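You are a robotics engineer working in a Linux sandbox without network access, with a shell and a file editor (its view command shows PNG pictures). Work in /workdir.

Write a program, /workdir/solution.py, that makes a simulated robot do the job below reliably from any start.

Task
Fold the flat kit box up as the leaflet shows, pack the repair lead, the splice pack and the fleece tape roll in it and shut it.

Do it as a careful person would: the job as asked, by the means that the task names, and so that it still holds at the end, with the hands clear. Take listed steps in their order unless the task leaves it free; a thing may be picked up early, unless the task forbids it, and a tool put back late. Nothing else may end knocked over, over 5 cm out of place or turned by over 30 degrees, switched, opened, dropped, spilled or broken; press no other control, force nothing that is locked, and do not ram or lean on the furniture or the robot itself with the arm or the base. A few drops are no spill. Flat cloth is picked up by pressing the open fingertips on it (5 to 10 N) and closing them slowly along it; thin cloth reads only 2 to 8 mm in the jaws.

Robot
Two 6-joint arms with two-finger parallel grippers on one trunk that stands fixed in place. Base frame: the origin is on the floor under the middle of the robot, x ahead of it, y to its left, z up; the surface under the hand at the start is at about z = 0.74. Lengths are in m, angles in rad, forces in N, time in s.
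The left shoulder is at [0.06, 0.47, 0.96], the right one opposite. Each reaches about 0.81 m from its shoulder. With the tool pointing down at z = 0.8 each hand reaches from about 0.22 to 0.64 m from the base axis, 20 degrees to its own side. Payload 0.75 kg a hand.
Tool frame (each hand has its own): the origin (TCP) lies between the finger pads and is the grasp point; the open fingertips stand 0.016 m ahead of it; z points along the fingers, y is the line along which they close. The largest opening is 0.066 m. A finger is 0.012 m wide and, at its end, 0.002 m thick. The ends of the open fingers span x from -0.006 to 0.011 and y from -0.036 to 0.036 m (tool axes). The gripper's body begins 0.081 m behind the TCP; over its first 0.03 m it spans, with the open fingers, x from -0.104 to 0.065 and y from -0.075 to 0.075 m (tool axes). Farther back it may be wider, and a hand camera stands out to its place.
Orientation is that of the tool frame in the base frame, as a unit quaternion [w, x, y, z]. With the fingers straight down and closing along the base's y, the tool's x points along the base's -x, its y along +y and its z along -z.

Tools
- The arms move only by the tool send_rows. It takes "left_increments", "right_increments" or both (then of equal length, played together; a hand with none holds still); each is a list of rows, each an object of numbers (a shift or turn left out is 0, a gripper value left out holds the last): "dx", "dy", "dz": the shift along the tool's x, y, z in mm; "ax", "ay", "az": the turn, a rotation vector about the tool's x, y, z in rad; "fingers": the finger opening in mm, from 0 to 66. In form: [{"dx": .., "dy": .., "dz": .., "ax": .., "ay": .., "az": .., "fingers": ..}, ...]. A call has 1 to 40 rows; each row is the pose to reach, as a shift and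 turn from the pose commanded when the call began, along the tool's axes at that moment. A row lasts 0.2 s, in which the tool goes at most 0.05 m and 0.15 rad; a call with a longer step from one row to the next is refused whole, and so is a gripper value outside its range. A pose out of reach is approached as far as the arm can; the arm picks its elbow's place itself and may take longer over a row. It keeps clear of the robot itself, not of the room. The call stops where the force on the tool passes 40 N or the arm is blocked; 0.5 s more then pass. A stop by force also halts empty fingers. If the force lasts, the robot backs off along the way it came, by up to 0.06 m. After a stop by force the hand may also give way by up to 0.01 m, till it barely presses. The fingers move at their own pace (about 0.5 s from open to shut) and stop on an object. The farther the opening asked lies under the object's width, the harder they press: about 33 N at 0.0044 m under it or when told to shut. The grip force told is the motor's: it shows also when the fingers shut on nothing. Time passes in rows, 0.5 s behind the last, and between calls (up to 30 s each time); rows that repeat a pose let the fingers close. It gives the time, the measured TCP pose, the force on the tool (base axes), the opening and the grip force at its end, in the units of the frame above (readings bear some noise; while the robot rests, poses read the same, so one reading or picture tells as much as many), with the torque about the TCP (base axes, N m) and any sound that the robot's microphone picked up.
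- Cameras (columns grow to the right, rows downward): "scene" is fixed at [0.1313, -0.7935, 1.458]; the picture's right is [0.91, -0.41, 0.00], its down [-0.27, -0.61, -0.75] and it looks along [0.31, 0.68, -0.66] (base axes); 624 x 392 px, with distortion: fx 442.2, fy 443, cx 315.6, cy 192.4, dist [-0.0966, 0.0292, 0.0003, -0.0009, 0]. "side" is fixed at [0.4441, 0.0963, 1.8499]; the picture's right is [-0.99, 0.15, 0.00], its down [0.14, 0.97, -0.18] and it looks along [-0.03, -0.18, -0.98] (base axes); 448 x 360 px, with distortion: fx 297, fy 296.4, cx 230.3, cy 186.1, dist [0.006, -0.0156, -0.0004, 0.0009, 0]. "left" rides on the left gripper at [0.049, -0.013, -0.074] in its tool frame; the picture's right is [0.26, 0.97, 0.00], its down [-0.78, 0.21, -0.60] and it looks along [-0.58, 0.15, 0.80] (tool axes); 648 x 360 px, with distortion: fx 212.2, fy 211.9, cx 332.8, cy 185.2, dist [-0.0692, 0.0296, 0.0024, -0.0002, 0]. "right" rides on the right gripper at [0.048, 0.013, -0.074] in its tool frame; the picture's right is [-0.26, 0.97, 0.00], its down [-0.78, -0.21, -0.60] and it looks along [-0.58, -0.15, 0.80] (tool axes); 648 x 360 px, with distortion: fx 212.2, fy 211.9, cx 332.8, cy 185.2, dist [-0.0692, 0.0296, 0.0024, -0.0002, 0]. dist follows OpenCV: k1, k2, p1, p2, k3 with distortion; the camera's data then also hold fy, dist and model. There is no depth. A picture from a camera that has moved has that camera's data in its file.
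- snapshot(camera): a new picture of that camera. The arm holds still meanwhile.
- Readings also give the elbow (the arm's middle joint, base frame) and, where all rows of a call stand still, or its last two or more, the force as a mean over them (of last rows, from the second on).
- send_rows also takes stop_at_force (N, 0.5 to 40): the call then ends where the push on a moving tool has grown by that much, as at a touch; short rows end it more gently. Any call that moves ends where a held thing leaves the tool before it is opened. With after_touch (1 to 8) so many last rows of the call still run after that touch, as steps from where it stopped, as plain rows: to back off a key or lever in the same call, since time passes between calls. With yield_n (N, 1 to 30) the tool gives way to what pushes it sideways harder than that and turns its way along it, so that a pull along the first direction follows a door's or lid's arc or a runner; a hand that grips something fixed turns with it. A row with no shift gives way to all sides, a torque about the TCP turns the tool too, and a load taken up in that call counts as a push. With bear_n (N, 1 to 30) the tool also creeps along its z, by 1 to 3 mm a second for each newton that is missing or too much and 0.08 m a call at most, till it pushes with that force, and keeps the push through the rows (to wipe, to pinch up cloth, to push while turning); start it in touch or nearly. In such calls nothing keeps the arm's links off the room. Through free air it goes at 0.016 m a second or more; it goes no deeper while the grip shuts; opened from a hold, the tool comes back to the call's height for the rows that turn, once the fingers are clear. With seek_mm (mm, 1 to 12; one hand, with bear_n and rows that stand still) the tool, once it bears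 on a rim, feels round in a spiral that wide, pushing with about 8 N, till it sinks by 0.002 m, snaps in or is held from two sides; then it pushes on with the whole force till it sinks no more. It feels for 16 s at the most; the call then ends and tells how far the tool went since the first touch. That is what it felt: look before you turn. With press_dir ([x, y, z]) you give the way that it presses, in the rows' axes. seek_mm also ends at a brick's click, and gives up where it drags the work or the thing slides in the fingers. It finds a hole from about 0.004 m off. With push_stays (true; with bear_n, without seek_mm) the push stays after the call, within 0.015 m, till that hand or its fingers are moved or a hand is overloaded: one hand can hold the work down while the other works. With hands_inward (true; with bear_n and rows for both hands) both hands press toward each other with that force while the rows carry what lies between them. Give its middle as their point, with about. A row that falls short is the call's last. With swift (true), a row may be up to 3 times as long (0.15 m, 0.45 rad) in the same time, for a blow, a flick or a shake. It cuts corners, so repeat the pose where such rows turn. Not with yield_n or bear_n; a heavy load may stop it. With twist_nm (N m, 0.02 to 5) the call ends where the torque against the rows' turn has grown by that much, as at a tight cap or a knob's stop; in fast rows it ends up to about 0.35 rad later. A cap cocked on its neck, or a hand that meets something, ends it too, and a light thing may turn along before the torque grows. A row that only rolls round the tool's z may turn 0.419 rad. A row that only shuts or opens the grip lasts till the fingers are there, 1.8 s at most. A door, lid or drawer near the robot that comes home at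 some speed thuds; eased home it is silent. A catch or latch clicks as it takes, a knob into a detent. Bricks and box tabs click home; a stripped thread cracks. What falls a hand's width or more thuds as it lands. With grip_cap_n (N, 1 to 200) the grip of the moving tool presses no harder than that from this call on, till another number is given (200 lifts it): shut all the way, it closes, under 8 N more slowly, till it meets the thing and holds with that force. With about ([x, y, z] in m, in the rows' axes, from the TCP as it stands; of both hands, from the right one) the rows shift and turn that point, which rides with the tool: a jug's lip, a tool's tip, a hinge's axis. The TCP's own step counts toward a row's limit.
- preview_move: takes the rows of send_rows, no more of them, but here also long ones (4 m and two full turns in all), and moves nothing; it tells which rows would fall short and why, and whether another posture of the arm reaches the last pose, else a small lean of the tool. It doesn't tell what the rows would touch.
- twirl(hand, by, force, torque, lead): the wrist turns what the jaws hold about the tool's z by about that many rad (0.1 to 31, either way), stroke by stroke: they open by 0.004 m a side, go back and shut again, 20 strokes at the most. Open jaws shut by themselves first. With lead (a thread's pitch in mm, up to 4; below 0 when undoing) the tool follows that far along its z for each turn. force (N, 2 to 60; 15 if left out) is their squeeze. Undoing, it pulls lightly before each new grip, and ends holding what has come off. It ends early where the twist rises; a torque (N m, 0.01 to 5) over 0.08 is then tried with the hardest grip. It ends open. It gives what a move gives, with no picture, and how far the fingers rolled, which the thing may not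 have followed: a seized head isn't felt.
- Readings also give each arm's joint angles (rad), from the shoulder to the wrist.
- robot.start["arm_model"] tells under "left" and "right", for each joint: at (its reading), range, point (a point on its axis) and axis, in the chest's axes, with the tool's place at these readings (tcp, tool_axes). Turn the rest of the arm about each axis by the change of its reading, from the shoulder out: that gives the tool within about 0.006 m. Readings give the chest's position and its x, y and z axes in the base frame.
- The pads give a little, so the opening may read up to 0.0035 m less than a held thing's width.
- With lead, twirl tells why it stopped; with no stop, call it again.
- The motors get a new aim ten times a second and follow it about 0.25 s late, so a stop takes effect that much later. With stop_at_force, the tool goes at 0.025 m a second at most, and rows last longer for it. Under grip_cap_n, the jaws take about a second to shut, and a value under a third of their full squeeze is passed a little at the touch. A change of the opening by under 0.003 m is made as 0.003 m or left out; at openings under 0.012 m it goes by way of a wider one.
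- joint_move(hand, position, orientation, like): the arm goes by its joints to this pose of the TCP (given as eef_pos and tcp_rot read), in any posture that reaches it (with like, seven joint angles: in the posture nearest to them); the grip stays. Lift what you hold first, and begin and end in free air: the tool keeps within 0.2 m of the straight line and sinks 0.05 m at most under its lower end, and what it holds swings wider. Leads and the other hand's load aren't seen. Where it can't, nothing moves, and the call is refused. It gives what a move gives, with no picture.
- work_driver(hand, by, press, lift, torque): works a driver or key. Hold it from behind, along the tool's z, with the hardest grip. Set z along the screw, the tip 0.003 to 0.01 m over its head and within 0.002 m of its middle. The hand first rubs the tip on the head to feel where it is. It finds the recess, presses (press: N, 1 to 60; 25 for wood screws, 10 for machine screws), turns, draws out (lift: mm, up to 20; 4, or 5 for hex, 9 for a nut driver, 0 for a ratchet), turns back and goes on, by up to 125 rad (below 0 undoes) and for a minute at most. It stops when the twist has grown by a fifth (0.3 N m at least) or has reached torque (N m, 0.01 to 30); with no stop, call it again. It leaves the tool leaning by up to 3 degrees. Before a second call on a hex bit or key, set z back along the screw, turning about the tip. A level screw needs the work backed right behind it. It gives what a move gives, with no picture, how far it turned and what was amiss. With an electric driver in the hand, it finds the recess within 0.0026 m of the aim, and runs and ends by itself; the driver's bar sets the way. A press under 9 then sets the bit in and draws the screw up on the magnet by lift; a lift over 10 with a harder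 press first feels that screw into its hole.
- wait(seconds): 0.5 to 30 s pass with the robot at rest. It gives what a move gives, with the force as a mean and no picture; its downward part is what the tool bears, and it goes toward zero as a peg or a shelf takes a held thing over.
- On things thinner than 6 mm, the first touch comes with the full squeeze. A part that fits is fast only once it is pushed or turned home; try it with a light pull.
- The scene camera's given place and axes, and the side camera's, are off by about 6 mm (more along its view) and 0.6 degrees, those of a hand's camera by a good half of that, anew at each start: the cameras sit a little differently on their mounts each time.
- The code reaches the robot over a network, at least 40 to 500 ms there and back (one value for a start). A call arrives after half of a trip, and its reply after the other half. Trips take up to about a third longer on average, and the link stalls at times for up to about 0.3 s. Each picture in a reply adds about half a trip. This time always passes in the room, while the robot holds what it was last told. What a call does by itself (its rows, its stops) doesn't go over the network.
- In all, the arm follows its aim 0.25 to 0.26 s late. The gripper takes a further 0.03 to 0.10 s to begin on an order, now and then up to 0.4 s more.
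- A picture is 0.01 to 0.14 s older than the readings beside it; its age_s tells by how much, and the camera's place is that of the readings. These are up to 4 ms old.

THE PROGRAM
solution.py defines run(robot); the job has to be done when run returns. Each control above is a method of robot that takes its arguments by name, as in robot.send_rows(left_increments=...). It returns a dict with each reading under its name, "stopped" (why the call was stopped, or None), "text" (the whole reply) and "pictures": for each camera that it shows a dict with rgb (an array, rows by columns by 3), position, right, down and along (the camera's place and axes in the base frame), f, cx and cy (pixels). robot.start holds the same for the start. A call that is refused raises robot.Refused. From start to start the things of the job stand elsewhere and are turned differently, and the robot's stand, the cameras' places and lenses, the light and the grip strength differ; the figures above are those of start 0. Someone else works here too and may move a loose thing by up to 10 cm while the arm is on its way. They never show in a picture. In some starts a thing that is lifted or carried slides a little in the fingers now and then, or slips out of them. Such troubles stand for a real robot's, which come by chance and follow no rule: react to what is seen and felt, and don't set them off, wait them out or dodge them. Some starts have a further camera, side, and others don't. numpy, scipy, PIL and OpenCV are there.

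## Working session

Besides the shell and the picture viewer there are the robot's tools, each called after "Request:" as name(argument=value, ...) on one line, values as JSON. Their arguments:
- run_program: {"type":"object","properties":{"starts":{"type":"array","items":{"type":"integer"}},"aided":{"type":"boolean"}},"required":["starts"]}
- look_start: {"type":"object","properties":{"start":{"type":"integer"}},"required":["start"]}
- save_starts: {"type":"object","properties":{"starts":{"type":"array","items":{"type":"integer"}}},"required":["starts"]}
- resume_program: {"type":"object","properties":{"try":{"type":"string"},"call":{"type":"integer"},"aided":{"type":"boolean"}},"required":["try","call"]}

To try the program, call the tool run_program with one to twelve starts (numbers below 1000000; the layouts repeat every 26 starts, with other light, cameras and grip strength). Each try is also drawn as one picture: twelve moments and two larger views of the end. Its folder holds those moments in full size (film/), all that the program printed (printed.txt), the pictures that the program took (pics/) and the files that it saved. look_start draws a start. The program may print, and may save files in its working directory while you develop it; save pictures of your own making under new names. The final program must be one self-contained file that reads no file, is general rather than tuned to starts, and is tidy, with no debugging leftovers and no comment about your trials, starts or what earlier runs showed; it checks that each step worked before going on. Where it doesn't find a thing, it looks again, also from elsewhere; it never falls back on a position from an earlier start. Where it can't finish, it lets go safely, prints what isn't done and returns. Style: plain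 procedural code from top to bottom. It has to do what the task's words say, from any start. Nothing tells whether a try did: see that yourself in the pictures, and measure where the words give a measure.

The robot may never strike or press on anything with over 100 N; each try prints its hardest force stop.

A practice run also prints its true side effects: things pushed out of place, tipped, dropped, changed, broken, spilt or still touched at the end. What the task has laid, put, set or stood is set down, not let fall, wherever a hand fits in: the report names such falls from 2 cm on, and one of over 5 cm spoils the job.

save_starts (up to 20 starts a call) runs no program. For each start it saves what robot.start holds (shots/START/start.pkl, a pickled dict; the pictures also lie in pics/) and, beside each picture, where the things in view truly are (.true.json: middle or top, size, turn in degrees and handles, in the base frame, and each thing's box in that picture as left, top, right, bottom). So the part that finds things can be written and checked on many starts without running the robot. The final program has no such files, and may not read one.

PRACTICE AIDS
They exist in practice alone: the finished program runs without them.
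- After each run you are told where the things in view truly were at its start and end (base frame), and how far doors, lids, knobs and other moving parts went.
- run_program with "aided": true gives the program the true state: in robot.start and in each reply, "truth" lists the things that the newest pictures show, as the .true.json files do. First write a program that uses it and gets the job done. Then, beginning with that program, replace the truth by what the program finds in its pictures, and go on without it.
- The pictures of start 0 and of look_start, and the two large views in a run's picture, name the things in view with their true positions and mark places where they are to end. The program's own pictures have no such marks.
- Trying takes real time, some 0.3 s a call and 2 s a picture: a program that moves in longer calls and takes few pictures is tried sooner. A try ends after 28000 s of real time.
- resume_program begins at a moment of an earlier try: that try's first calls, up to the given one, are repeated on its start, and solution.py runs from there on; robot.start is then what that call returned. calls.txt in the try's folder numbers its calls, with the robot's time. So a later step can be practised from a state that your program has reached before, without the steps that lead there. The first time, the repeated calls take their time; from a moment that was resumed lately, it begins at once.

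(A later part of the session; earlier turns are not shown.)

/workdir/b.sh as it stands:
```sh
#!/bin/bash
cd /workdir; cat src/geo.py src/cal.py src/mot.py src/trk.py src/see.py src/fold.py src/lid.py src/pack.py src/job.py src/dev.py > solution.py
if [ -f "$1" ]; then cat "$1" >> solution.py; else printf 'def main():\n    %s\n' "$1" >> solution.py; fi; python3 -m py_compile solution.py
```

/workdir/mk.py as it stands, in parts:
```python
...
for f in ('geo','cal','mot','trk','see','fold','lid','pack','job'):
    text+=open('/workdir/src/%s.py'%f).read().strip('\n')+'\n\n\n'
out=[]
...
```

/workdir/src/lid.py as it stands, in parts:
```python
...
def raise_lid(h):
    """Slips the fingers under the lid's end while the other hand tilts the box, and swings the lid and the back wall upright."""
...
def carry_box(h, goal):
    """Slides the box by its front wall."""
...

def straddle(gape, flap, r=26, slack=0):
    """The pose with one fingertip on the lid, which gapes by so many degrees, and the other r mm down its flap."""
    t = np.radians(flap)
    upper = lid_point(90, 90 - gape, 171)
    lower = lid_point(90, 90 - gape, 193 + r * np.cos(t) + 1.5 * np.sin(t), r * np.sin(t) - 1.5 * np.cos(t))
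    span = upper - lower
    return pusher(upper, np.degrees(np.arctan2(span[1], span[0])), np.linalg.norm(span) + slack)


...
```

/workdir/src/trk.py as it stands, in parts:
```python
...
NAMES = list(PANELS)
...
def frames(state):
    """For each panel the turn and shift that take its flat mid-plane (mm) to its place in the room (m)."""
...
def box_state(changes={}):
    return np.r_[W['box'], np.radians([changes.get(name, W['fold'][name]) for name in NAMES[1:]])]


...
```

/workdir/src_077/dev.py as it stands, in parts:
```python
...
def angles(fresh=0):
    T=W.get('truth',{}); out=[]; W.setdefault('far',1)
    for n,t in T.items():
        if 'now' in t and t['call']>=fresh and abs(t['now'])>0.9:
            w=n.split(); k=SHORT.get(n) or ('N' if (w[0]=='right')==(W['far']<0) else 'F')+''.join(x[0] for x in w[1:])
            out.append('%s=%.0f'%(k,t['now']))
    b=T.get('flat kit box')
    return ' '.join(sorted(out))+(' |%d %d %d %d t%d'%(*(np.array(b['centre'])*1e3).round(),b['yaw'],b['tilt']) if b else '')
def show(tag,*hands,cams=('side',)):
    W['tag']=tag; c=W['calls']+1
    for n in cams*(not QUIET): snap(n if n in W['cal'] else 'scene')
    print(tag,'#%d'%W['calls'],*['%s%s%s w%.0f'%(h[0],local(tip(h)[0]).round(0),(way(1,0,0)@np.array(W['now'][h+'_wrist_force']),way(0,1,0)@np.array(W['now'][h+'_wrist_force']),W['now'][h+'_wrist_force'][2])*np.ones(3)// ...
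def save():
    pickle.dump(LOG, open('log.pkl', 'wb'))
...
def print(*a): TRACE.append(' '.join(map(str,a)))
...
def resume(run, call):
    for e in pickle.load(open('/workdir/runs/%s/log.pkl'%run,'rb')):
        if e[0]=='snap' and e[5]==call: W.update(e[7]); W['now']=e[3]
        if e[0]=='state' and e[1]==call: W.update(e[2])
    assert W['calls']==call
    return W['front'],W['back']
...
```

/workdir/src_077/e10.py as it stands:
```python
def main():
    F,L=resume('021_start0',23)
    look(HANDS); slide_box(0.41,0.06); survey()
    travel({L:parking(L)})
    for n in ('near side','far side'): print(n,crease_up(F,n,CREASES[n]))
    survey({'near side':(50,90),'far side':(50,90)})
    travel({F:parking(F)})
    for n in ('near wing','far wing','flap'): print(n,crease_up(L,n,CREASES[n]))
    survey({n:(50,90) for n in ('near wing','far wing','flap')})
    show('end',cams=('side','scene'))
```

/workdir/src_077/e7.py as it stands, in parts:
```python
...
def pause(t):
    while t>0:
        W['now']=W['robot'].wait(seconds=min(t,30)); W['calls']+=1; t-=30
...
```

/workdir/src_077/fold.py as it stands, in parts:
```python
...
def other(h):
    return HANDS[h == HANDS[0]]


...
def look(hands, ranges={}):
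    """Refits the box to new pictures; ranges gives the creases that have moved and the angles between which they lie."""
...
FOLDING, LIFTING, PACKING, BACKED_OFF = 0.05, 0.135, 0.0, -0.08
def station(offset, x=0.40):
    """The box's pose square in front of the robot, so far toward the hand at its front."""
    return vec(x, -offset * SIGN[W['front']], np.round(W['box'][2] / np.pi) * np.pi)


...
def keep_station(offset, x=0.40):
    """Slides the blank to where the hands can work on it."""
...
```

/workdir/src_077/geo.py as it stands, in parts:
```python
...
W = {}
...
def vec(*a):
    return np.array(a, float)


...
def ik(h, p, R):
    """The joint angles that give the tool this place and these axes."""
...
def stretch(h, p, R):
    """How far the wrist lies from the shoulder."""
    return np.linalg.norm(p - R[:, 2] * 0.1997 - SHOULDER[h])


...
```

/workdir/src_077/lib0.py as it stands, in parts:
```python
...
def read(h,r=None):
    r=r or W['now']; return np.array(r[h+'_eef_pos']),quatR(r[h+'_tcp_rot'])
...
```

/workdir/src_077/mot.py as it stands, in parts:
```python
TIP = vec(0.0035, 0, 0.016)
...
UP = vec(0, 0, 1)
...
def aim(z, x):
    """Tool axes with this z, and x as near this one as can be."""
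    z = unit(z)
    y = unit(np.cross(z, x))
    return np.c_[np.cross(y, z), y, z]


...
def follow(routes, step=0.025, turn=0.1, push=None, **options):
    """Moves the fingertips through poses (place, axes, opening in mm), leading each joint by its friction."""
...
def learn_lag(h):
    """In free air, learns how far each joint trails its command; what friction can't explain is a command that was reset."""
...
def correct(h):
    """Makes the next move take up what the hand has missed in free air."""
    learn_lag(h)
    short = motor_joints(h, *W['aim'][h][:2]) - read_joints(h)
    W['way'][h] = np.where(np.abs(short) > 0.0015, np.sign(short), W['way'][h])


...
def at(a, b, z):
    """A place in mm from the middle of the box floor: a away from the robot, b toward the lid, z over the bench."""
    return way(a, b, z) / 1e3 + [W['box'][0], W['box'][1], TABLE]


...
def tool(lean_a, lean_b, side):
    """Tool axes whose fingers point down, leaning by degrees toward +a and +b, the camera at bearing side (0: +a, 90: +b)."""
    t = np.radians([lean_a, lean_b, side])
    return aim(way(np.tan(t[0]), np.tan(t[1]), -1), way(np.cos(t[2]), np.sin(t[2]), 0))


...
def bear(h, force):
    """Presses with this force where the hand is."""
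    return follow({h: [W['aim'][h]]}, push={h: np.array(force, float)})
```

```bash
cd /workdir && cat > an_w.py <<'E'
import pickle,numpy as np
exec(''.join(open('/workdir/src/%s.py'%n).read() for n in 'geo cal mot trk see fold lid pack job'.split()))
W['fold']=dict.fromkeys(NAMES[1:],0.0); W['far']=-1.0; W['front'],W['back']='left','right'
def pinch(name,spot,heading,side,angles):
    T,s=frames(box_state(angles)); k=NAMES.index(name)
    return T[k]@vec(*spot,0)+s[k],aim(T[k]@vec(*heading,0),T[k]@vec(*side,0))
for name,s,bs in (('near wing',-1,((75,75),(85,75),(85,85))),('far wing',1,((40,45),(50,50)))):
  for x,off in ((0.40,0.0),(0.39,0.03),(0.40,0.05)):
    W['box']=vec(x,off,np.pi)
    for b0,b1 in bs:
      for side in (-1,):
        t=np.radians(27)
        f=lambda b,a: pinch(name,(s*121,310),(-s*np.sin(t),-np.cos(t)),(side*s,0),{'back':b,name:a})
        R0=f(b0,0)[1]; p0=f(36,0)[0]
        P=[(p0-R0[:,2]*0.05,R0),(p0,R0)]+[(f(b,0)[0],f(c,0)[1]) for b,c in np.linspace((36,b0),(b1,b1),8)]+[f(b1,a) for a in np.linspace(0,152,20)]
        Q=np.array([ik('right',p-R@TIP,R) for p,R in P]); D=[stretch('right',p-R@TIP,R) for p,R in P]
        if np.abs(np.diff(Q[:,5])).max()<2: print(name[:4],x,off,b0,b1,side,'d %.2f %.2f'%(min(D),max(D)),' '.join('%.1f..%.1f'%(a,b) for a,b in zip(Q.min(0),Q.max(0))),'step %.2f'%np.abs(np.diff(Q,axis=0)).max())
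E
python3 an_w.py
```

```text
near 0.4 0.0 75 75 -1 d 0.21 0.52 0.7..1.2 -0.5..0.5 1.3..2.6 -0.7..0.3 0.3..1.7 -1.8..0.2 step 0.22
near 0.4 0.0 85 75 -1 d 0.24 0.52 0.7..1.2 -0.4..0.5 1.3..2.5 -0.7..0.3 0.6..1.7 -1.7..0.2 step 0.21
near 0.4 0.0 85 85 -1 d 0.24 0.57 0.8..1.2 -0.4..0.7 0.9..2.5 -0.7..0.2 0.6..2.0 -1.7..0.4 step 0.21
near 0.39 0.03 75 75 -1 d 0.23 0.53 0.8..1.2 -0.4..0.5 1.2..2.6 -0.8..0.3 0.4..1.7 -1.6..0.2 step 0.21
near 0.39 0.03 85 75 -1 d 0.26 0.53 0.8..1.2 -0.3..0.5 1.2..2.5 -0.7..0.3 0.6..1.7 -1.6..0.2 step 0.19
near 0.39 0.03 85 85 -1 d 0.26 0.59 0.9..1.3 -0.3..0.8 0.7..2.5 -0.7..0.2 0.6..2.0 -1.6..0.4 step 0.19
near 0.4 0.05 75 75 -1 d 0.25 0.55 0.8..1.2 -0.3..0.6 1.0..2.5 -0.8..0.3 0.4..1.8 -1.6..0.3 step 0.19
near 0.4 0.05 85 75 -1 d 0.28 0.55 0.8..1.2 -0.2..0.6 1.0..2.4 -0.7..0.3 0.6..1.8 -1.6..0.3 step 0.18
near 0.4 0.05 85 85 -1 d 0.28 0.61 0.9..1.3 -0.2..1.1 0.2..2.4 -0.7..0.3 0.6..2.3 -1.6..0.5 step 0.19
far  0.4 0.0 40 45 -1 d 0.37 0.59 0.0..0.4 0.2..1.0 0.7..2.0 0.3..0.8 0.4..1.9 -2.8..-0.1 step 0.33
far  0.4 0.0 50 50 -1 d 0.38 0.59 0.1..0.5 0.2..1.0 0.6..2.0 0.2..0.7 0.5..1.9 -2.4..0.1 step 0.28
far  0.39 0.03 40 45 -1 d 0.37 0.58 0.1..0.5 0.2..1.0 0.8..2.0 0.3..0.8 0.4..1.8 -2.6..-0.0 step 0.33
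far  0.39 0.03 50 50 -1 d 0.39 0.59 0.1..0.6 0.2..1.0 0.7..1.9 0.1..0.7 0.4..1.9 -2.2..0.1 step 0.24
far  0.4 0.05 40 45 -1 d 0.39 0.59 0.1..0.5 0.2..1.1 0.6..2.0 0.3..0.9 0.4..1.9 -2.5..0.0 step 0.31
far  0.4 0.05 50 50 -1 d 0.41 0.60 0.2..0.6 0.2..1.1 0.5..1.9 0.1..0.8 0.5..1.9 -2.2..0.2 step 0.30
```

```bash
cd /workdir && python3 - <<'E'
s=open('src/lid.py').read()
a=s.index('def straddle')
s=s[:a]+'''# For the wings and the flap, on the flat blank: where each is pinched (mm), and the ways that the fingers and the camera point there.
# Then the lid's angle meanwhile, the angle to which it is bent, and the angle to which it springs back.
LID_FLAPS = {'near wing': ((-121, 310), (0.45, -0.89), (1, 0), 78, 155, 92),
             'far wing': ((121, 310), (-0.45, -0.89), (-1, 0), 48, 155, 92),
             'flap': ((0, 358), (0, -1), (-1, 0), 40, 105, 60)}


def pinch(name, back, angle, width=0):
    """The pose that holds a wing or the flap by its faces, with the back wall and its own crease at these angles."""
    turns, shifts = frames(box_state({'back': back, name: angle}))
    spot, heading, side = (turns[NAMES.index(name)] @ vec(*v, 0) for v in LID_FLAPS[name][:3])
    return spot + shifts[NAMES.index(name)], aim(heading, side), width


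def bend_in(h, name):
    """Takes a wing or the flap of the raised lid between the fingers, and swings it far over about its crease."""
    (raised, top, wanted), rest, start = LID_FLAPS[name][3:], W['fold']['back'], W['fold'][name]
    p, R = pinch(name, rest, start)[0], pinch(name, raised if start < 30 else rest, start)[1]
    follow({h: [(p - R[:, 2] * 0.09, R, 66), (p - R[:, 2] * 0.05, R, 66)]}, 0.04, 0.14)
    correct(h)
    follow({h: [(p, R, 66), (p, R, 16), (p, R, 16)]}, step=0.012)
    show('at', h, other(h))
    if start < 30:
        follow({h: [(pinch(name, back, start)[0], R, 16) for back in np.linspace(rest, raised, 6)]}, step=0.015)
        correct(h)
    follow({h: [(W['aim'][h][0], None, 0)] * 4}, grip_cap_n=200)
    show('pinch', h, other(h))
    for part in np.array_split(np.linspace(start, top, 20), 4):
        follow({h: [pinch(name, raised, angle) for angle in part]}, step=0.01)
        show('swing %d' % part[-1], h, other(h))
    pause(20)
    follow({h: [pinch(name, raised, angle) for angle in np.linspace(top, wanted, 8)]}, step=0.01)
    follow({h: [pinch(name, back, wanted) for back in np.linspace(raised, rest, 6)]}, step=0.02)
    p, R, _ = W['aim'][h]
    follow({h: [(p, R, 30), (p, R, 30), (p - R[:, 2] * 0.07, R, 30)]})
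    show('free', h, other(h))


def view_lid(h, ranges):
    """Looks along the raised lid from beyond its end."""
    follow({h: [(at(0, 380, 260), tool(0, -25, 180), 66)]}, 0.04, 0.14)
    learn_lag(h)
    return look([h], ranges)


'''+s[a:]
open('src/lid.py','w').write(s)
E
cat > src/t4.py <<'E'
def main():
    holder,h=resume('069_start107',332)
    keep_station(FOLDING)
    raise_lid(h)
    follow({h: [(at(0, 460, 200), None, None)]})
    carry_box(holder, station(0.03,0.39))
    bear(holder,-UP*8)
    W['fold']['back']=36
    view_lid(h,{'back': (15, 60), 'lid': (-6, 10)})
    show('up',h,holder)
    bend_in(h,'far wing')
    view_lid(h,{'back': (15, 60), 'far wing': (0, 110)})
    bend_in(h,'near wing')
    view_lid(h,{'back': (15, 60), 'near wing': (0, 110)})
    bend_in(h,'flap')
    view_lid(h,{'back': (15, 60), 'flap': (0, 110)})
    show('end',h,holder)
E
./b.sh src/t4.py
```

```text
(no output)
```

Request:
resume_program(try="069_start107", call=332, aided=true)

```text
start 107: the program ran to its end; ended at 727 s after 101 calls; force stops 0; side effects: kit box front is still touched; kit box inner is still touched; picture: runs/078_start107/film.png
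truly, at the start (base frame, m): flat kit box middle [0.447, 0.177, 0.741], turned 166.0 degrees; repair lead middle [0.337, 0.4, 0.75], turned 61.0 degrees; flat kit box inside top [0.447, 0.175, 0.743], turned 166.0 degrees; splice pack middle [0.569, 0.456, 0.751], turned 167.0 degrees; fleece tape roll middle [0.436, -0.308, 0.749], turned 92.0 degrees; flat kit box right lid wing middle [0.275, -0.038, 0.741], turned to 0.0 degrees (shut 90.0, open 0.0); flat kit box right back ear middle [0.296, 0.085, 0.741], turned to 0.0 degrees (shut 90.0, open 0.0); flat kit box right front ear middle [0.355, 0.33, 0.741], turned to -0.0 degrees (shut 90.0, open 0.0); flat kit box lid middle [0.389, -0.063, 0.741], turned to 0.0 degrees (shut 90.0, open 0.0); flat kit box back wall middle [0.417, 0.054, 0.741], turned to -0.0 degrees (shut 90.0, open 0.0); flat kit box inner wall middle [0.49, 0.352, 0.741], turned to 0.0 degrees (shut 90.0, open 0.0); flat kit box lid flap middle [0.361, -0.175, 0.741], turned to 0.0 degrees (shut 90.0, open 0.0); flat kit box wall top middle [0.483, 0.325, 0.741], turned to -0.0 degrees (shut 90.0, open 0.0); flat kit box right side middle [0.325, 0.206, 0.741], turned to 0.0 degrees (shut 90.0, open 0.0); flat kit box front wall middle [0.477, 0.299, 0.741], turned to -0.0 degrees (shut 90.0, open 0.0); flat kit box left lid wing middle [0.501, -0.093, 0.741], turned to 0.0 degrees (shut 90.0, open 0.0)
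truly, at the end (base frame, m): flat kit box middle [0.387, 0.032, 0.741], turned -179.0 degrees; repair lead middle [0.359, 0.46, 0.75], turned 1.0 degrees; flat kit box inside top [0.387, 0.03, 0.743], turned -179.0 degrees; splice pack middle [0.569, 0.456, 0.751], turned 167.0 degrees; fleece tape roll middle [0.441, -0.419, 0.749], turned 69.0 degrees; flat kit box inner wall middle [0.386, 0.127, 0.767], turned to 96.9 degrees (shut 90.0, open 0.0); flat kit box front wall middle [0.386, 0.133, 0.766], turned to 90.1 degrees (shut 90.0, open 0.0); flat kit box wall top middle [0.386, 0.13, 0.79], turned to 83.7 degrees (shut 90.0, open 0.0); flat kit box left side middle [0.488, 0.032, 0.766], turned to 90.1 degrees (shut 90.0, open 0.0); flat kit box right side middle [0.285, 0.031, 0.766], turned to 89.7 degrees (shut 90.0, open 0.0); flat kit box lid flap middle [0.39, -0.292, 0.876], turned to -18.3 degrees (shut 90.0, open 0.0); flat kit box left back ear middle [0.462, -0.063, 0.765], turned to 96.2 degrees (shut 90.0, open 0.0); flat kit box right back ear middle [0.313, -0.067, 0.766], turned to 90.7 degrees (shut 90.0, open 0.0); flat kit box back wall middle [0.388, -0.09, 0.755], turned to 34.7 degrees (shut 90.0, open 0.0); flat kit box lid middle [0.389, -0.191, 0.82], turned to -2.6 degrees (shut 90.0, open 0.0); flat kit box left lid wing middle [0.487, -0.183, 0.838], turned to 86.4 degrees (shut 90.0, open 0.0)
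truly, parts that move: flat kit box right lid wing turns from 90 (shut) to 0 (open) degrees: 0 at the start, 0 to 0.3 on the way, 0.3 at the end; flat kit box right back ear turns from 90 (shut) to 0 (open) degrees: 0 at the start, -26.1 to 153.2 on the way, 90.7 at the end; flat kit box right front ear turns from 90 (shut) to 0 (open) degrees: -0 at the start, -26.1 to 136.8 on the way, 89.7 at the end; flat kit box lid turns from 90 (shut) to 0 (open) degrees: 0 at the start, -9.2 to 14.3 on the way, -2.6 at the end; flat kit box back wall turns from 90 (shut) to 0 (open) degrees: -0 at the start, -0.3 to 90.6 on the way, 34.7 at the end; flat kit box inner wall turns from 90 (shut) to 0 (open) degrees: 0 at the start, 0 to 111 on the way, 96.9 at the end; flat kit box lid flap turns from 90 (shut) to 0 (open) degrees: 0 at the start, -35.5 to 1.8 on the way, -18.3 at the end; flat kit box wall top turns from 90 (shut) to 0 (open) degrees: -0 at the start, -0 to 98.3 on the way, 83.7 at the end
```

```bash
cd /workdir && cut -c1-230 runs/078_start107/trace.txt | sed 's/Ffe=[0-9]* //; s/Nfe=[0-9]* //; s/[FN]s=[0-9]* //g; s/fw=[0-9]* //; s/in=[0-9]* //; s/top=[0-9]* //; s/[FN]be=[0-9]* //g'
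```

```text
fit #343 q0.78 401 49 179.3 d2 1 0.3
  front #352 w8.3 g26 F6
under #355 r[ -0. 344.  29.][-8.  2.  5.] w50 l[  -0. -101.   15.][10.  8. -9.] w8 Flw=1 |401 52 766 180 t12
lid #358 r[ -2. 287. 165.][  0.   1. -10.] w50 l[  1. -96.  14.][-5. -6.  1.] w8 Flw=1 flap=1 lid=14 |403 46 748 -180 t2
lid #360 r[ -2.  74. 209.][-9.  8.  3.] w50 l[  1. -97.  13.][-6. -6.  2.] w8 Flw=1 bw=90 flap=1 lid=11 |403 47 745 180 t1
lid #363 r[ -3. 419. 144.][-2. -3. -8.] w50 l[  1. -96.  12.][-3. -3.  1.] w8 bw=37 flap=1 |402 47 742 180 t0
fit #368 q0.66 392 36 180.5 d3 6 -0.5 ba 34/35 li -1/-1
up #369 r[ -6. 389. 260.][-10.   0.  -5.] w65 l[ -2. -93.  11.][ 6.  6. 10.] w8 bw=35 flap=1 lid=-1 |389 30 741 -179 t0
  STRETCH 0.606 call 370
  JOINT q5 1.42 q6 0.21 q2 1.21 call 370
at #372 r[116. 277. 107.][25. -3. -7.] w16 l[ -2. -94.  11.][ 4.  3. 10.] w8 Flw=1 bw=33 flap=1 lid=-2 |389 31 741 -179 t0
  resync [ 0.  0. 13.  0.  0.  0.] #373 w16.4 g0 F9
pinch #375 r[120. 242. 153.][-7.  1.  0.] w2 l[ -2. -94.  12.][3. 2. 9.] w8 bw=48 flap=1 |389 31 742 -179 t0
swing 33 #377 r[118. 236. 157.][ 28. -10.  -2.] w2 l[ -2. -94.  12.][ 3.  2. 10.] w8 Flw=29 bw=46 flap=1 |390 31 741 -179 t0
swing 73 #379 r[103. 228. 165.][ 22. -10.  -1.] w2 l[ -3. -93.  11.][ 2.  3. 10.] w8 Flw=71 bw=46 flap=1 lid=1 |388 31 742 -180 t0
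swing 114 #381 r[ 86. 228. 166.][ 15. -10.  -3.] w2 l[ -3. -93.  11.][ 2.  1. 10.] w8 Flw=113 bw=46 flap=1 |388 31 743 -180 t1
swing 155 #383 r[ 76. 242. 157.][16. -7. -6.] w3 l[ -3. -93.  11.][ 0.  0. 11.] w8 Flw=145 bw=50 flap=-35 lid=-9 |388 31 744 -180 t1
free #388 r[ 94. 297. 201.][ 0. -2. -8.] w30 l[ -4. -95.  10.][ 0.  0. 11.] w8 Flw=86 bw=35 flap=-18 lid=-3 |387 32 741 -179 t0
fit #390 q0.45 390 36 180.6 d3 4 -0.4 ba 49/35 fawi 13/86
  resync [  0.   0.   2. -19.   0.  18.] #391 w66.0 g0 F6
at #393 r[-119.  241.  155.][-2.  1.  2.] w16 l[ -3. -95.  10.][-1.  0. 10.] w8 flap=-18 lid=-3 |387 32 741 -179 t0
pinch #396 r[-121.  148.  203.][  3. -12.  -2.] w0 l[ -3. -95.  10.][ 0.  0. 11.] w8 bw=35 lid=-3 |387 32 741 -179 t0
swing 32 #398 r[-117.  136.  209.][-5. 11. -4.] w0 l[ -3. -95.  10.][ 1.  0. 11.] w8 bw=35 lid=-3 |387 32 741 -179 t0
swing 73 #400 r[-104.  126.  210.][-8. 15. -4.] w0 l[ -3. -94.  10.][-1.  0. 11.] w8 bw=35 lid=-3 |387 32 741 -179 t0
swing 114 #402 r[-86. 126. 211.][-10.  13.  -3.] w0 l[ -3. -94.  10.][ 0. -1. 11.] w8 bw=35 lid=-3 |387 32 741 -179 t0
swing 155 #404 r[-74. 137. 201.][ 14. -17.   0.] w0 l[ -3. -94.  10.][-1. -2. 11.] w8 bw=35 lid=-3 |387 32 741 -179 t0
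free #409 r[-95. 242. 239.][ 1. -2. -8.] w30 l[ -3. -94.  10.][ 0. -1. 11.] w8 flap=-18 lid=-3 |387 32 741 -179 t0
fit #411 q0.45 389 34 180.3 d2 2 -0.7 ba 49/35 newi 0/0
at #414 r[  2. 272. 192.][-1.  0.  4.] w16 l[ -2. -97.  10.][ 1. -1. 11.] w8 Flw=86 flap=-18 lid=-3 |387 32 741 -179 t0
pinch #417 r[  1. 300. 164.][ 4. -1. -2.] w0 l[ -2. -97.  10.][ 0.  0. 10.] w8 Flw=86 flap=-18 lid=-3 |387 32 741 -179 t0
swing 21 #419 r[  2. 293. 167.][ 2. -1. -8.] w0 l[ -2. -97.  10.][-1. -1. 11.] w8 Flw=86 flap=-18 lid=-3 |387 32 741 -179 t0
swing 49 #421 r[  1. 285. 173.][-11.   7.  -3.] w0 l[ -2. -97.  10.][ 0. -1. 11.] w8 Flw=86 flap=-18 lid=-3 |387 32 741 -179 t0
swing 77 #423 r[ -0. 275. 171.][-12.  10.  -2.] w0 l[ -2. -97.  10.][ 0.  0. 10.] w8 Flw=86 flap=-18 lid=-3 |387 32 741 -179 t0
swing 105 #425 r[ -0. 272. 163.][-12.  13.  -1.] w0 l[ -2. -97.  10.][-1. -1. 11.] w8 Flw=86 flap=-18 lid=-3 |387 32 741 -179 t0
free #430 r[  2. 235. 266.][-12.  11.  -5.] w30 l[ -2. -97.  10.][ 0. -1. 11.] w8 Flw=86 flap=-18 lid=-3 |387 32 741 -179 t0
fit #432 q0.48 390 34 180.3 d3 2 -0.7 ba 46/35 fl 14/-18
end #433 r[  2. 382. 256.][12. -4.  0.] w66 l[ -3. -96.  10.][-1. -2. 11.] w8 bw=35 flap=-18 lid=-3 |387 32 741 -179 t0
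```

View /workdir/runs/078_start107/film.png

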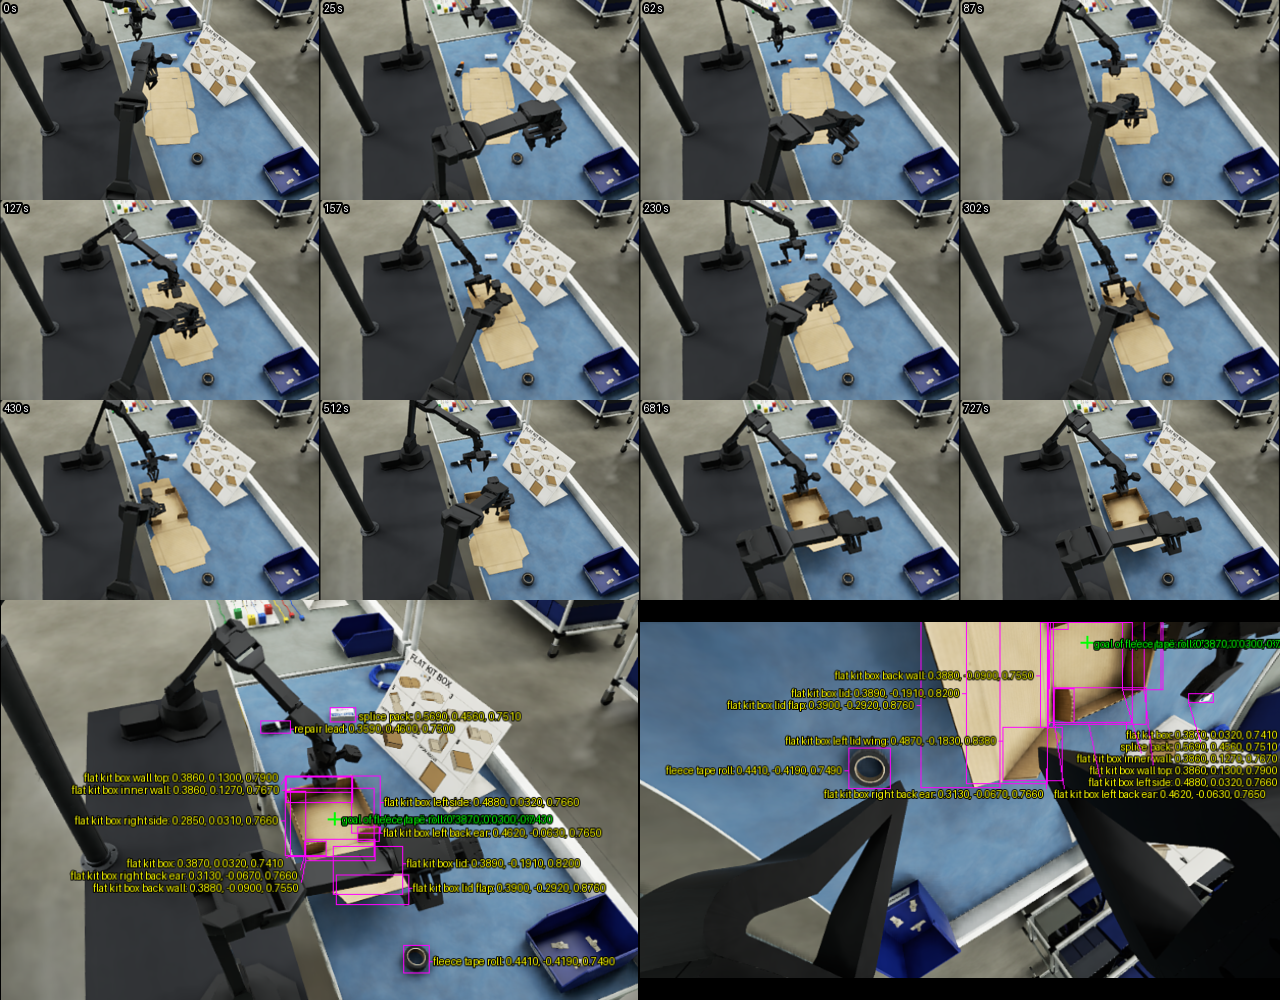

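```bash
cd /workdir && cat an_carve.py | head -40; python3 -c "
import numpy as np
h=np.load('v/hand.npy'); print(h.shape,h.dtype,h.min(0),h.max(0))"; ls runs/078_start107/pics | head -40 | tr '\n' ' '
```

```text
for f in ('geo','cal','mot'): exec(open('src/%s.py'%f).read())
L=pickle.load(open('runs/025_start0/log.pkl','rb'))
g=np.arange(-150,151,2.);gz=np.arange(-215,25,2.)
G=np.stack(np.meshgrid(g,g,gz,indexing='ij'),-1).reshape(-1,3).astype(np.float32)/1e3
ok=np.ones(len(G),bool)
for e in L:
    if e[0]=='snap' and e[6].startswith('0 '):
        W.update(e[7]); W['now']=e[3]; pic=prepare(e[2],'left',e[3]); c,R=camera(pic)
        p,Rr=tip('right'); p=p-Rr@TIP
        idx=np.nonzero(ok)[0]; q=(G[idx]@Rr.T+p-c)@R; uv=project(pic,q); v=in_view(pic,q,uv,1)
        dark=cv2.dilate((e[2]['rgb'].max(2)<72).astype(np.uint8),np.ones((2,2)))
        u=np.round(uv[v]).astype(int); ok[idx[v][dark[u[:,1],u[:,0]]==0]]=False
V=ok.reshape(len(g),len(g),len(gz))
np.save('v/hand.npy',V)
a=np.hstack([V.sum(1).T,V.sum(0).T]); im=np.clip(a*5+(a>0)*60,0,255).astype(np.uint8)
im=cv2.cvtColor(cv2.resize(im,None,fx=4,fy=4,interpolation=0),cv2.COLOR_GRAY2BGR)
for k in range(-150,151,25):
    for o in (0,len(g)*4): cv2.line(im,(o+(k+150)*2+2,0),(o+(k+150)*2+2,999),(0,90,0),1); cv2.putText(im,str(k),(o+(k+150)*2,470),0,0.35,(0,255,255))
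for z in range(-200,25,25): cv2.line(im,(0,(z+215)*2+2),(2000,(z+215)*2+2),(0,90,0),1); cv2.putText(im,str(z),(0,(z+215)*2),0,0.35,(0,255,255))
cv2.imwrite('v/a.png',im)
(151, 151, 120) bool [[False False False ... False False False]
 [False False False ... False False False]
 [False False False ... False False False]
 ...
 [False False False ... False False False]
 [False False False ... False False False]
 [False False False ... False False False]] [[False False  True ... False False False]
 [False False False ... False False False]
 [False False False ... False False False]
 ...
 [False False False ... False False False]
 [False False False ... False False False]
 [False False False ... False False False]]
376_scene.json 376_scene.png 386_left.json 386_left.png 387_right.json 387_right.png 400_side.json 400_side.png 403_side.json 403_side.png 405_side.json 405_side.png 408_side.json 408_side.png 414_right.json 414_right.png 415_side.json 415_side.png 418_side.json 418_side.png 421_side.json 421_side.png 423_side.json 423_side.png 425_side.json 425_side.png 427_side.json 427_side.png 429_side.json 429_side.png 435_side.json 435_side.png 437_right.json 437_right.png 440_side.json 440_side.png 443_side.json 443_side.png 445_side.json 445_side.png 
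```

```bash
cd /workdir && python3 - <<'E'
import numpy as np,cv2
V=np.load('v/hand.npy')
g=np.arange(-150,151,2.);gz=np.arange(-215,25,2.)
for z in (15,9,3,-5,-15,-25,-35,-45,-55,-65,-73,-81,-89,-97,-105):
    k=int(np.argmin(abs(gz-z))); S=V[:,:,k]
    n,l=cv2.connectedComponents(S.astype(np.uint8)); 
    c=l[74:79,72:79]; c=c[c>0]
    S=np.isin(l,np.unique(c)) if len(c) else S
    i,j=np.nonzero(S)
    if len(i)==0: continue
    x,y=g[i],g[j]
    print(z,'x',x.min(),x.max(),'y',y.min(),y.max(),'| ymax at x=-24..24:',[int(np.abs(y[x==u]).max()) if (x==u).any() else '-' for u in range(-32,33,8)])
from PIL import Image
ims=[Image.open('runs/078_start107/pics/%s_side.png'%n).crop((130,110,380,300)).resize((500,380)) for n in (427,429)]+[Image.open('runs/078_start107/pics/414_right.png')]
W=Image.new('RGB',(1000,740))
W.paste(ims[0],(0,0));W.paste(ims[1],(500,0));W.paste(ims[2],(0,380));W.save('v/a.jpg')
E
```

```text
15 x 0.0 8.0 y 0.0 0.0 | ymax at x=-24..24: ['-', '-', '-', '-', 0, 0, '-', '-', '-']
9 x -4.0 8.0 y -2.0 4.0 | ymax at x=-24..24: ['-', '-', '-', '-', 2, 2, '-', '-', '-']
3 x -6.0 10.0 y -6.0 6.0 | ymax at x=-24..24: ['-', '-', '-', '-', 6, 6, '-', '-', '-']
-5 x -8.0 12.0 y -10.0 10.0 | ymax at x=-24..24: ['-', '-', '-', 10, '-', 10, '-', '-', '-']
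-15 x 6.0 14.0 y -14.0 14.0 | ymax at x=-24..24: ['-', '-', '-', '-', '-', 14, '-', '-', '-']
-25 x -18.0 16.0 y -20.0 20.0 | ymax at x=-24..24: ['-', '-', 20, 20, '-', 18, 18, '-', '-']
-35 x -22.0 22.0 y -22.0 22.0 | ymax at x=-24..24: ['-', '-', 22, '-', '-', '-', 22, '-', '-']
-45 x -24.0 26.0 y -24.0 24.0 | ymax at x=-24..24: ['-', 24, 24, '-', '-', 24, 24, 24, '-']
-55 x -26.0 26.0 y -26.0 26.0 | ymax at x=-24..24: ['-', 24, 26, 24, 24, 24, 24, 26, '-']
-65 x -24.0 24.0 y -32.0 32.0 | ymax at x=-24..24: ['-', 6, 30, 32, 26, 30, 32, 8, '-']
-73 x -26.0 32.0 y -74.0 74.0 | ymax at x=-24..24: ['-', 22, 52, 72, 66, 72, 72, 28, 26]
-81 x -36.0 28.0 y -78.0 76.0 | ymax at x=-24..24: [70, 72, 74, 76, 76, 76, 74, 52, '-']
-89 x -38.0 38.0 y -78.0 78.0 | ymax at x=-24..24: [66, 72, 74, 76, 78, 76, 74, 52, 10]
-97 x -40.0 30.0 y -76.0 74.0 | ymax at x=-24..24: [34, 70, 74, 76, 74, 74, 74, 42, '-']
-105 x -42.0 24.0 y -66.0 66.0 | ymax at x=-24..24: [18, 20, 44, 64, 66, 52, 32, 12, '-']
```

View /workdir/v/a.jpg

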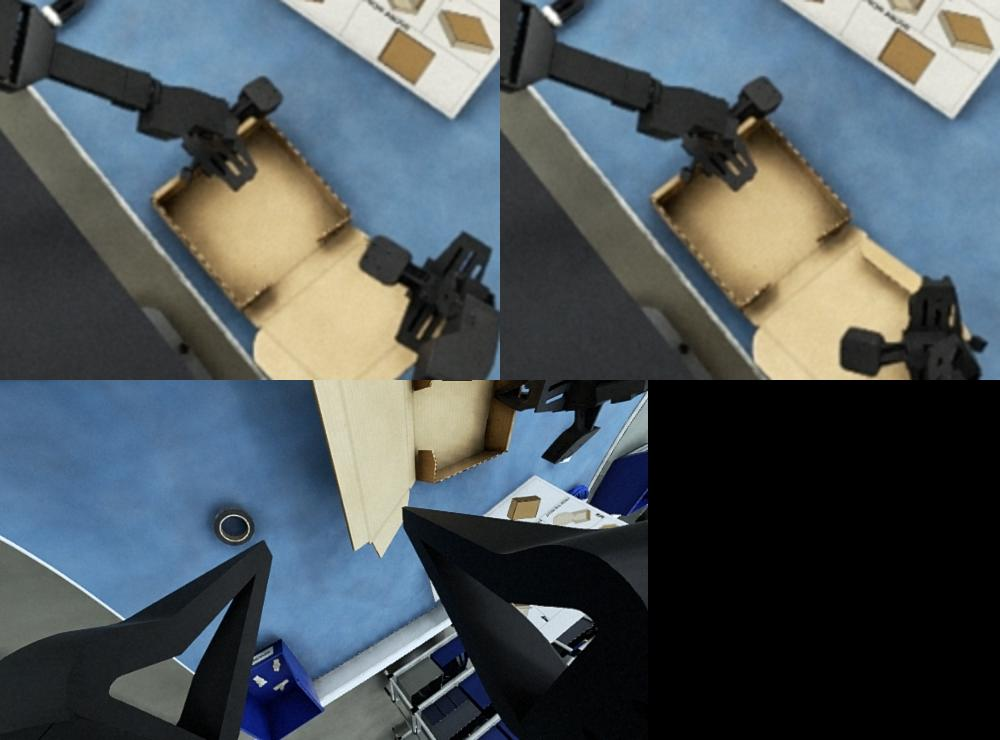

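```bash
cd /workdir && cat > an_x.py <<'E'
import numpy as np
pts=[]
for s in np.arange(0,78,3.):
    hw=min(5+0.33*s,25); t=min(0.42*s,26 if s<73 else 31)+1.5
    pts+=[(2+u,t,s) for u in np.linspace(-hw,hw,5)]
for s in (88,97,105,113):
    pts+=[(u,t,s) for u in np.linspace(-26,18,6) for t in (40,60,76)]
P=np.array(pts); P[:,0]-=3.5
def worst(tau,r0,b0,th,side):
    t=np.radians(tau); x=P[:,0]*side
    r=r0+P[:,2]*np.sin(t)+x*np.cos(t); b=b0+P[:,2]*np.cos(t)-x*np.sin(t)
    a=np.radians(th); h=r*np.sin(a)+P[:,1]*np.cos(a)-1.5; A=97+r*np.cos(a)-P[:,1]*np.sin(a)
    lid=(b<342.7); flap=(b>=342.7)&(b<386)&(A<93)
    hl=h[lid].min(); 
    ang=np.degrees(np.arctan2(h[flap],b[flap]-342.7)).min() if flap.any() else 90
    return hl,ang
for tau in (10,15,20,25,30,35,45):
  for r0,b0 in ((24,310),(30,312),(33,314)):
    print(tau,r0,b0,'  '.join('%d: %5.1f %4.0f'%(th,*worst(tau,r0,b0,th,-1)) for th in (135,145,150,155)))
E
python3 an_x.py
```

```text
10 24 310 135:  -0.1  -31  145:  -3.9  -66  150:  -5.7  -74  155:  -7.5  -81
10 30 312 135:   5.3  -14  145:   0.9  -22  150:  -1.4  -67  155:  -3.6  -77
10 33 314 135:   8.6  -10  145:   3.9  -19  150:   1.4  -23  155:  -1.0  -89
15 24 310 135:   1.8  -15  145:  -2.3  -49  150:  -4.3  -63  155:  -6.3  -79
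15 30 312 135:   7.1   -7  145:   2.3  -17  150:  -0.1  -37  155:  -2.6  -65
15 33 314 135:  10.2   -3  145:   5.2  -13  150:   2.6  -18  155:  -0.1  -66
20 24 310 135:   4.7   -8  145:   0.4  -83  150:  -1.8  -89  155:  -4.0  -89
20 30 312 135:   8.9   -0  145:   3.8  -18  150:   1.2  -29  155:  -1.5  -51
20 33 314 135:  11.9    3  145:   6.5   -8  150:   3.7  -14  155:   0.9  -19
25 24 310 135:   6.5   -6  145:   1.8  -28  150:  -0.5  -84  155:  -2.9  -88
25 30 312 135:  10.7    6  145:   5.3  -20  150:   2.5  -31  155:  -0.4  -40
25 33 314 135:  13.5    9  145:   7.8  -17  150:   4.9  -28  155:   1.9  -38
30 24 310 135:   7.9   -7  145:   2.7  -29  150:  -0.0  -37  155:  -2.7  -49
30 30 312 135:  12.6    6  145:   6.8  -21  150:   3.8  -32  155:   0.7  -43
30 33 314 135:  15.1    9  145:   9.2  -18  150:   6.0  -30  155:   2.8  -40
35 24 310 135:   9.9   -8  145:   4.3  -29  150:   1.4  -39  155:  -1.5  -52
35 30 312 135:  14.4    5  145:   8.2  -22  150:   5.0  -33  155:   1.8  -47
35 33 314 135:  16.8    8  145:  10.5  -19  150:   7.2  -30  155:   3.8  -43
45 24 310 135:  12.7   -2  145:   7.4  -27  150:   4.2  -58  155:   0.8  -71
45 30 312 135:  16.9    4  145:  10.9  -22  150:   7.2  -45  155:   3.4  -65
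45 33 314 135:  19.0   14  145:  12.8  -17  150:   9.0  -36  155:   5.2  -59
```

```bash
cd /workdir && cat > an_w.py <<'E'
import pickle,numpy as np
exec(''.join(open('/workdir/src/%s.py'%n).read() for n in 'geo cal mot trk see fold lid pack job'.split()))
W['fold']=dict.fromkeys(NAMES[1:],0.0); W['far']=-1.0; W['front'],W['back']='left','right'
def pinch(name,spot,heading,side,angles):
    T,s=frames(box_state(angles)); k=NAMES.index(name)
    return T[k]@vec(*spot,0)+s[k],aim(T[k]@vec(*heading,0),T[k]@vec(*side,0))
for name,s,bs,sts in (('near wing',-1,(36,50,65),((0.40,0.0),(0.43,-0.03),(0.45,0.0),(0.45,-0.05))),('far wing',1,(36,45),((0.40,0),(0.42,0)))):
  for x,off in sts:
    W['box']=vec(x,off,np.pi)
    for b1 in bs:
      for side in (-1,1):
        t=np.radians(17)
        f=lambda b,a,r=31: pinch(name,(s*(97+r),314),(-s*np.sin(t),-np.cos(t)),(side*s,0),{'back':b,name:a})
        p0,R0=f(36,0)
        P=[(p0-R0[:,2]*0.07,R0),(p0,R0)]+[f(b,a) for b,a in np.linspace((36,0),(b1,0),5)]+[f(b1,a) for a in np.linspace(0,152,20)]
        C=[f(36,a,-20) for a in np.linspace(0,-30,4)]
        Q=np.array([ik('right',p-R@TIP,R) for p,R in P]); D=[stretch('right',p-R@TIP,R) for p,R in P]
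        QC=np.array([ik('right',p-R@TIP,R) for p,R in C])
        if np.abs(np.diff(Q[:,5])).max()<2 and np.abs(Q[:,5]).max()<3: print(name[:4],x,off,b1,side,'d %.2f %.2f'%(min(D),max(D)),' '.join('%.1f..%.1f'%(a,b) for a,b in zip(Q.min(0)[3:],Q.max(0)[3:])),'step %.2f'%np.abs(np.diff(Q,axis=0)).max(),'| crimp',QC[-1][3:].round(1))
E
python3 an_w.py
```

```text
near 0.4 0.0 36 1 d 0.15 0.33 0.9..1.8 0.6..1.2 -1.3..2.1 step 0.53 | crimp [ 1.7  1.  -1.8]
near 0.4 0.0 50 1 d 0.15 0.37 0.4..1.8 0.4..1.2 -1.3..2.6 step 0.53 | crimp [ 1.7  1.  -1.8]
near 0.43 -0.03 36 1 d 0.18 0.36 0.8..1.6 0.7..1.2 -1.2..2.1 step 0.40 | crimp [ 1.6  1.1 -1.8]
near 0.43 -0.03 50 1 d 0.18 0.39 0.4..1.6 0.5..1.2 -1.2..2.6 step 0.40 | crimp [ 1.6  1.1 -1.8]
near 0.43 -0.03 65 1 d 0.18 0.44 -0.0..1.6 0.5..1.3 -1.2..3.0 step 0.59 | crimp [ 1.6  1.1 -1.8]
near 0.45 0.0 36 1 d 0.20 0.38 0.8..1.7 0.6..1.2 -1.2..2.2 step 0.39 | crimp [ 1.7  1.  -1.7]
near 0.45 0.0 50 1 d 0.20 0.42 0.4..1.7 0.5..1.2 -1.2..2.6 step 0.39 | crimp [ 1.7  1.  -1.7]
near 0.45 -0.05 36 1 d 0.21 0.38 0.8..1.5 0.8..1.3 -1.2..2.1 step 0.34 | crimp [ 1.5  1.1 -1.7]
near 0.45 -0.05 50 1 d 0.21 0.40 0.4..1.5 0.6..1.3 -1.2..2.5 step 0.34 | crimp [ 1.5  1.1 -1.7]
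near 0.45 -0.05 65 1 d 0.21 0.45 0.0..1.5 0.6..1.4 -1.2..2.9 step 0.50 | crimp [ 1.5  1.1 -1.7]
far  0.4 0 36 1 d 0.37 0.55 0.7..1.2 0.8..1.7 -0.1..2.9 step 0.23 | crimp [1.1 1.5 3.1]
far  0.4 0 45 -1 d 0.38 0.56 0.5..0.9 0.7..1.7 -2.9..-0.1 step 0.24 | crimp [ 1.1  1.5 -0. ]
far  0.4 0 45 1 d 0.39 0.55 0.5..0.9 0.7..1.7 0.2..3.0 step 0.23 | crimp [1.1 1.5 3.1]
far  0.42 0 36 1 d 0.39 0.57 0.7..1.2 0.8..1.8 -0.1..2.9 step 0.23 | crimp [ 1.1  1.5 -3.1]
far  0.42 0 45 -1 d 0.40 0.58 0.5..0.9 0.7..1.8 -2.9..-0.1 step 0.23 | crimp [1.1 1.5 0. ]
```

```bash
cd /workdir && sed -i "s/for name,s,bs,sts in .*/for name,s,bs,sts in (('near wing',-1,(36,45),((0.40,0.0,15),(0.40,0,25),(0.40,-0.04,20),(0.40,0.04,20))),('far wing',1,(36,),((0.40,0,0),(0.40,0.05,0),(0.40,0,10)))):/; s/for x,off in sts/for x,off,yaw in sts/; s/vec(x,off,np.pi)/vec(x,off,np.pi+np.radians(yaw))/; s/print(name\[:4\],x,off,/print(name[:4],x,off,yaw,/; s/ and np.abs(Q\[:,5\]).max()<3:/:/" an_w.py && python3 an_w.py
```

```text
near 0.4 0.0 15 36 1 d 0.27 0.44 0.7..1.3 0.9..1.5 -1.1..2.1 step 0.22 | crimp [ 1.3  1.2 -1.6]
near 0.4 0.0 15 45 1 d 0.27 0.45 0.5..1.3 0.8..1.4 -1.1..2.3 step 0.23 | crimp [ 1.3  1.2 -1.6]
near 0.4 0 25 36 1 d 0.36 0.51 0.6..1.1 1.1..1.7 -1.0..2.1 step 0.20 | crimp [ 1.1  1.3 -1.5]
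near 0.4 0 25 45 1 d 0.35 0.51 0.5..1.1 1.0..1.6 -1.0..2.3 step 0.20 | crimp [ 1.1  1.3 -1.5]
near 0.4 -0.04 20 36 1 d 0.32 0.47 0.6..1.1 1.1..1.6 -1.1..2.1 step 0.20 | crimp [ 1.1  1.3 -1.5]
near 0.4 -0.04 20 45 1 d 0.31 0.47 0.5..1.1 1.0..1.5 -1.1..2.2 step 0.21 | crimp [ 1.1  1.3 -1.5]
near 0.4 0.04 20 36 1 d 0.32 0.48 0.7..1.3 0.9..1.5 -1.0..2.2 step 0.21 | crimp [ 1.3  1.2 -1.5]
near 0.4 0.04 20 45 1 d 0.32 0.49 0.5..1.3 0.8..1.5 -1.0..2.4 step 0.22 | crimp [ 1.3  1.2 -1.5]
far  0.4 0 0 36 1 d 0.37 0.55 0.7..1.2 0.8..1.7 -0.1..2.9 step 0.23 | crimp [1.1 1.5 3.1]
far  0.4 0.05 0 36 1 d 0.38 0.55 0.7..1.3 0.7..1.6 -0.1..2.9 step 0.25 | crimp [ 1.1  1.4 -3.1]
```

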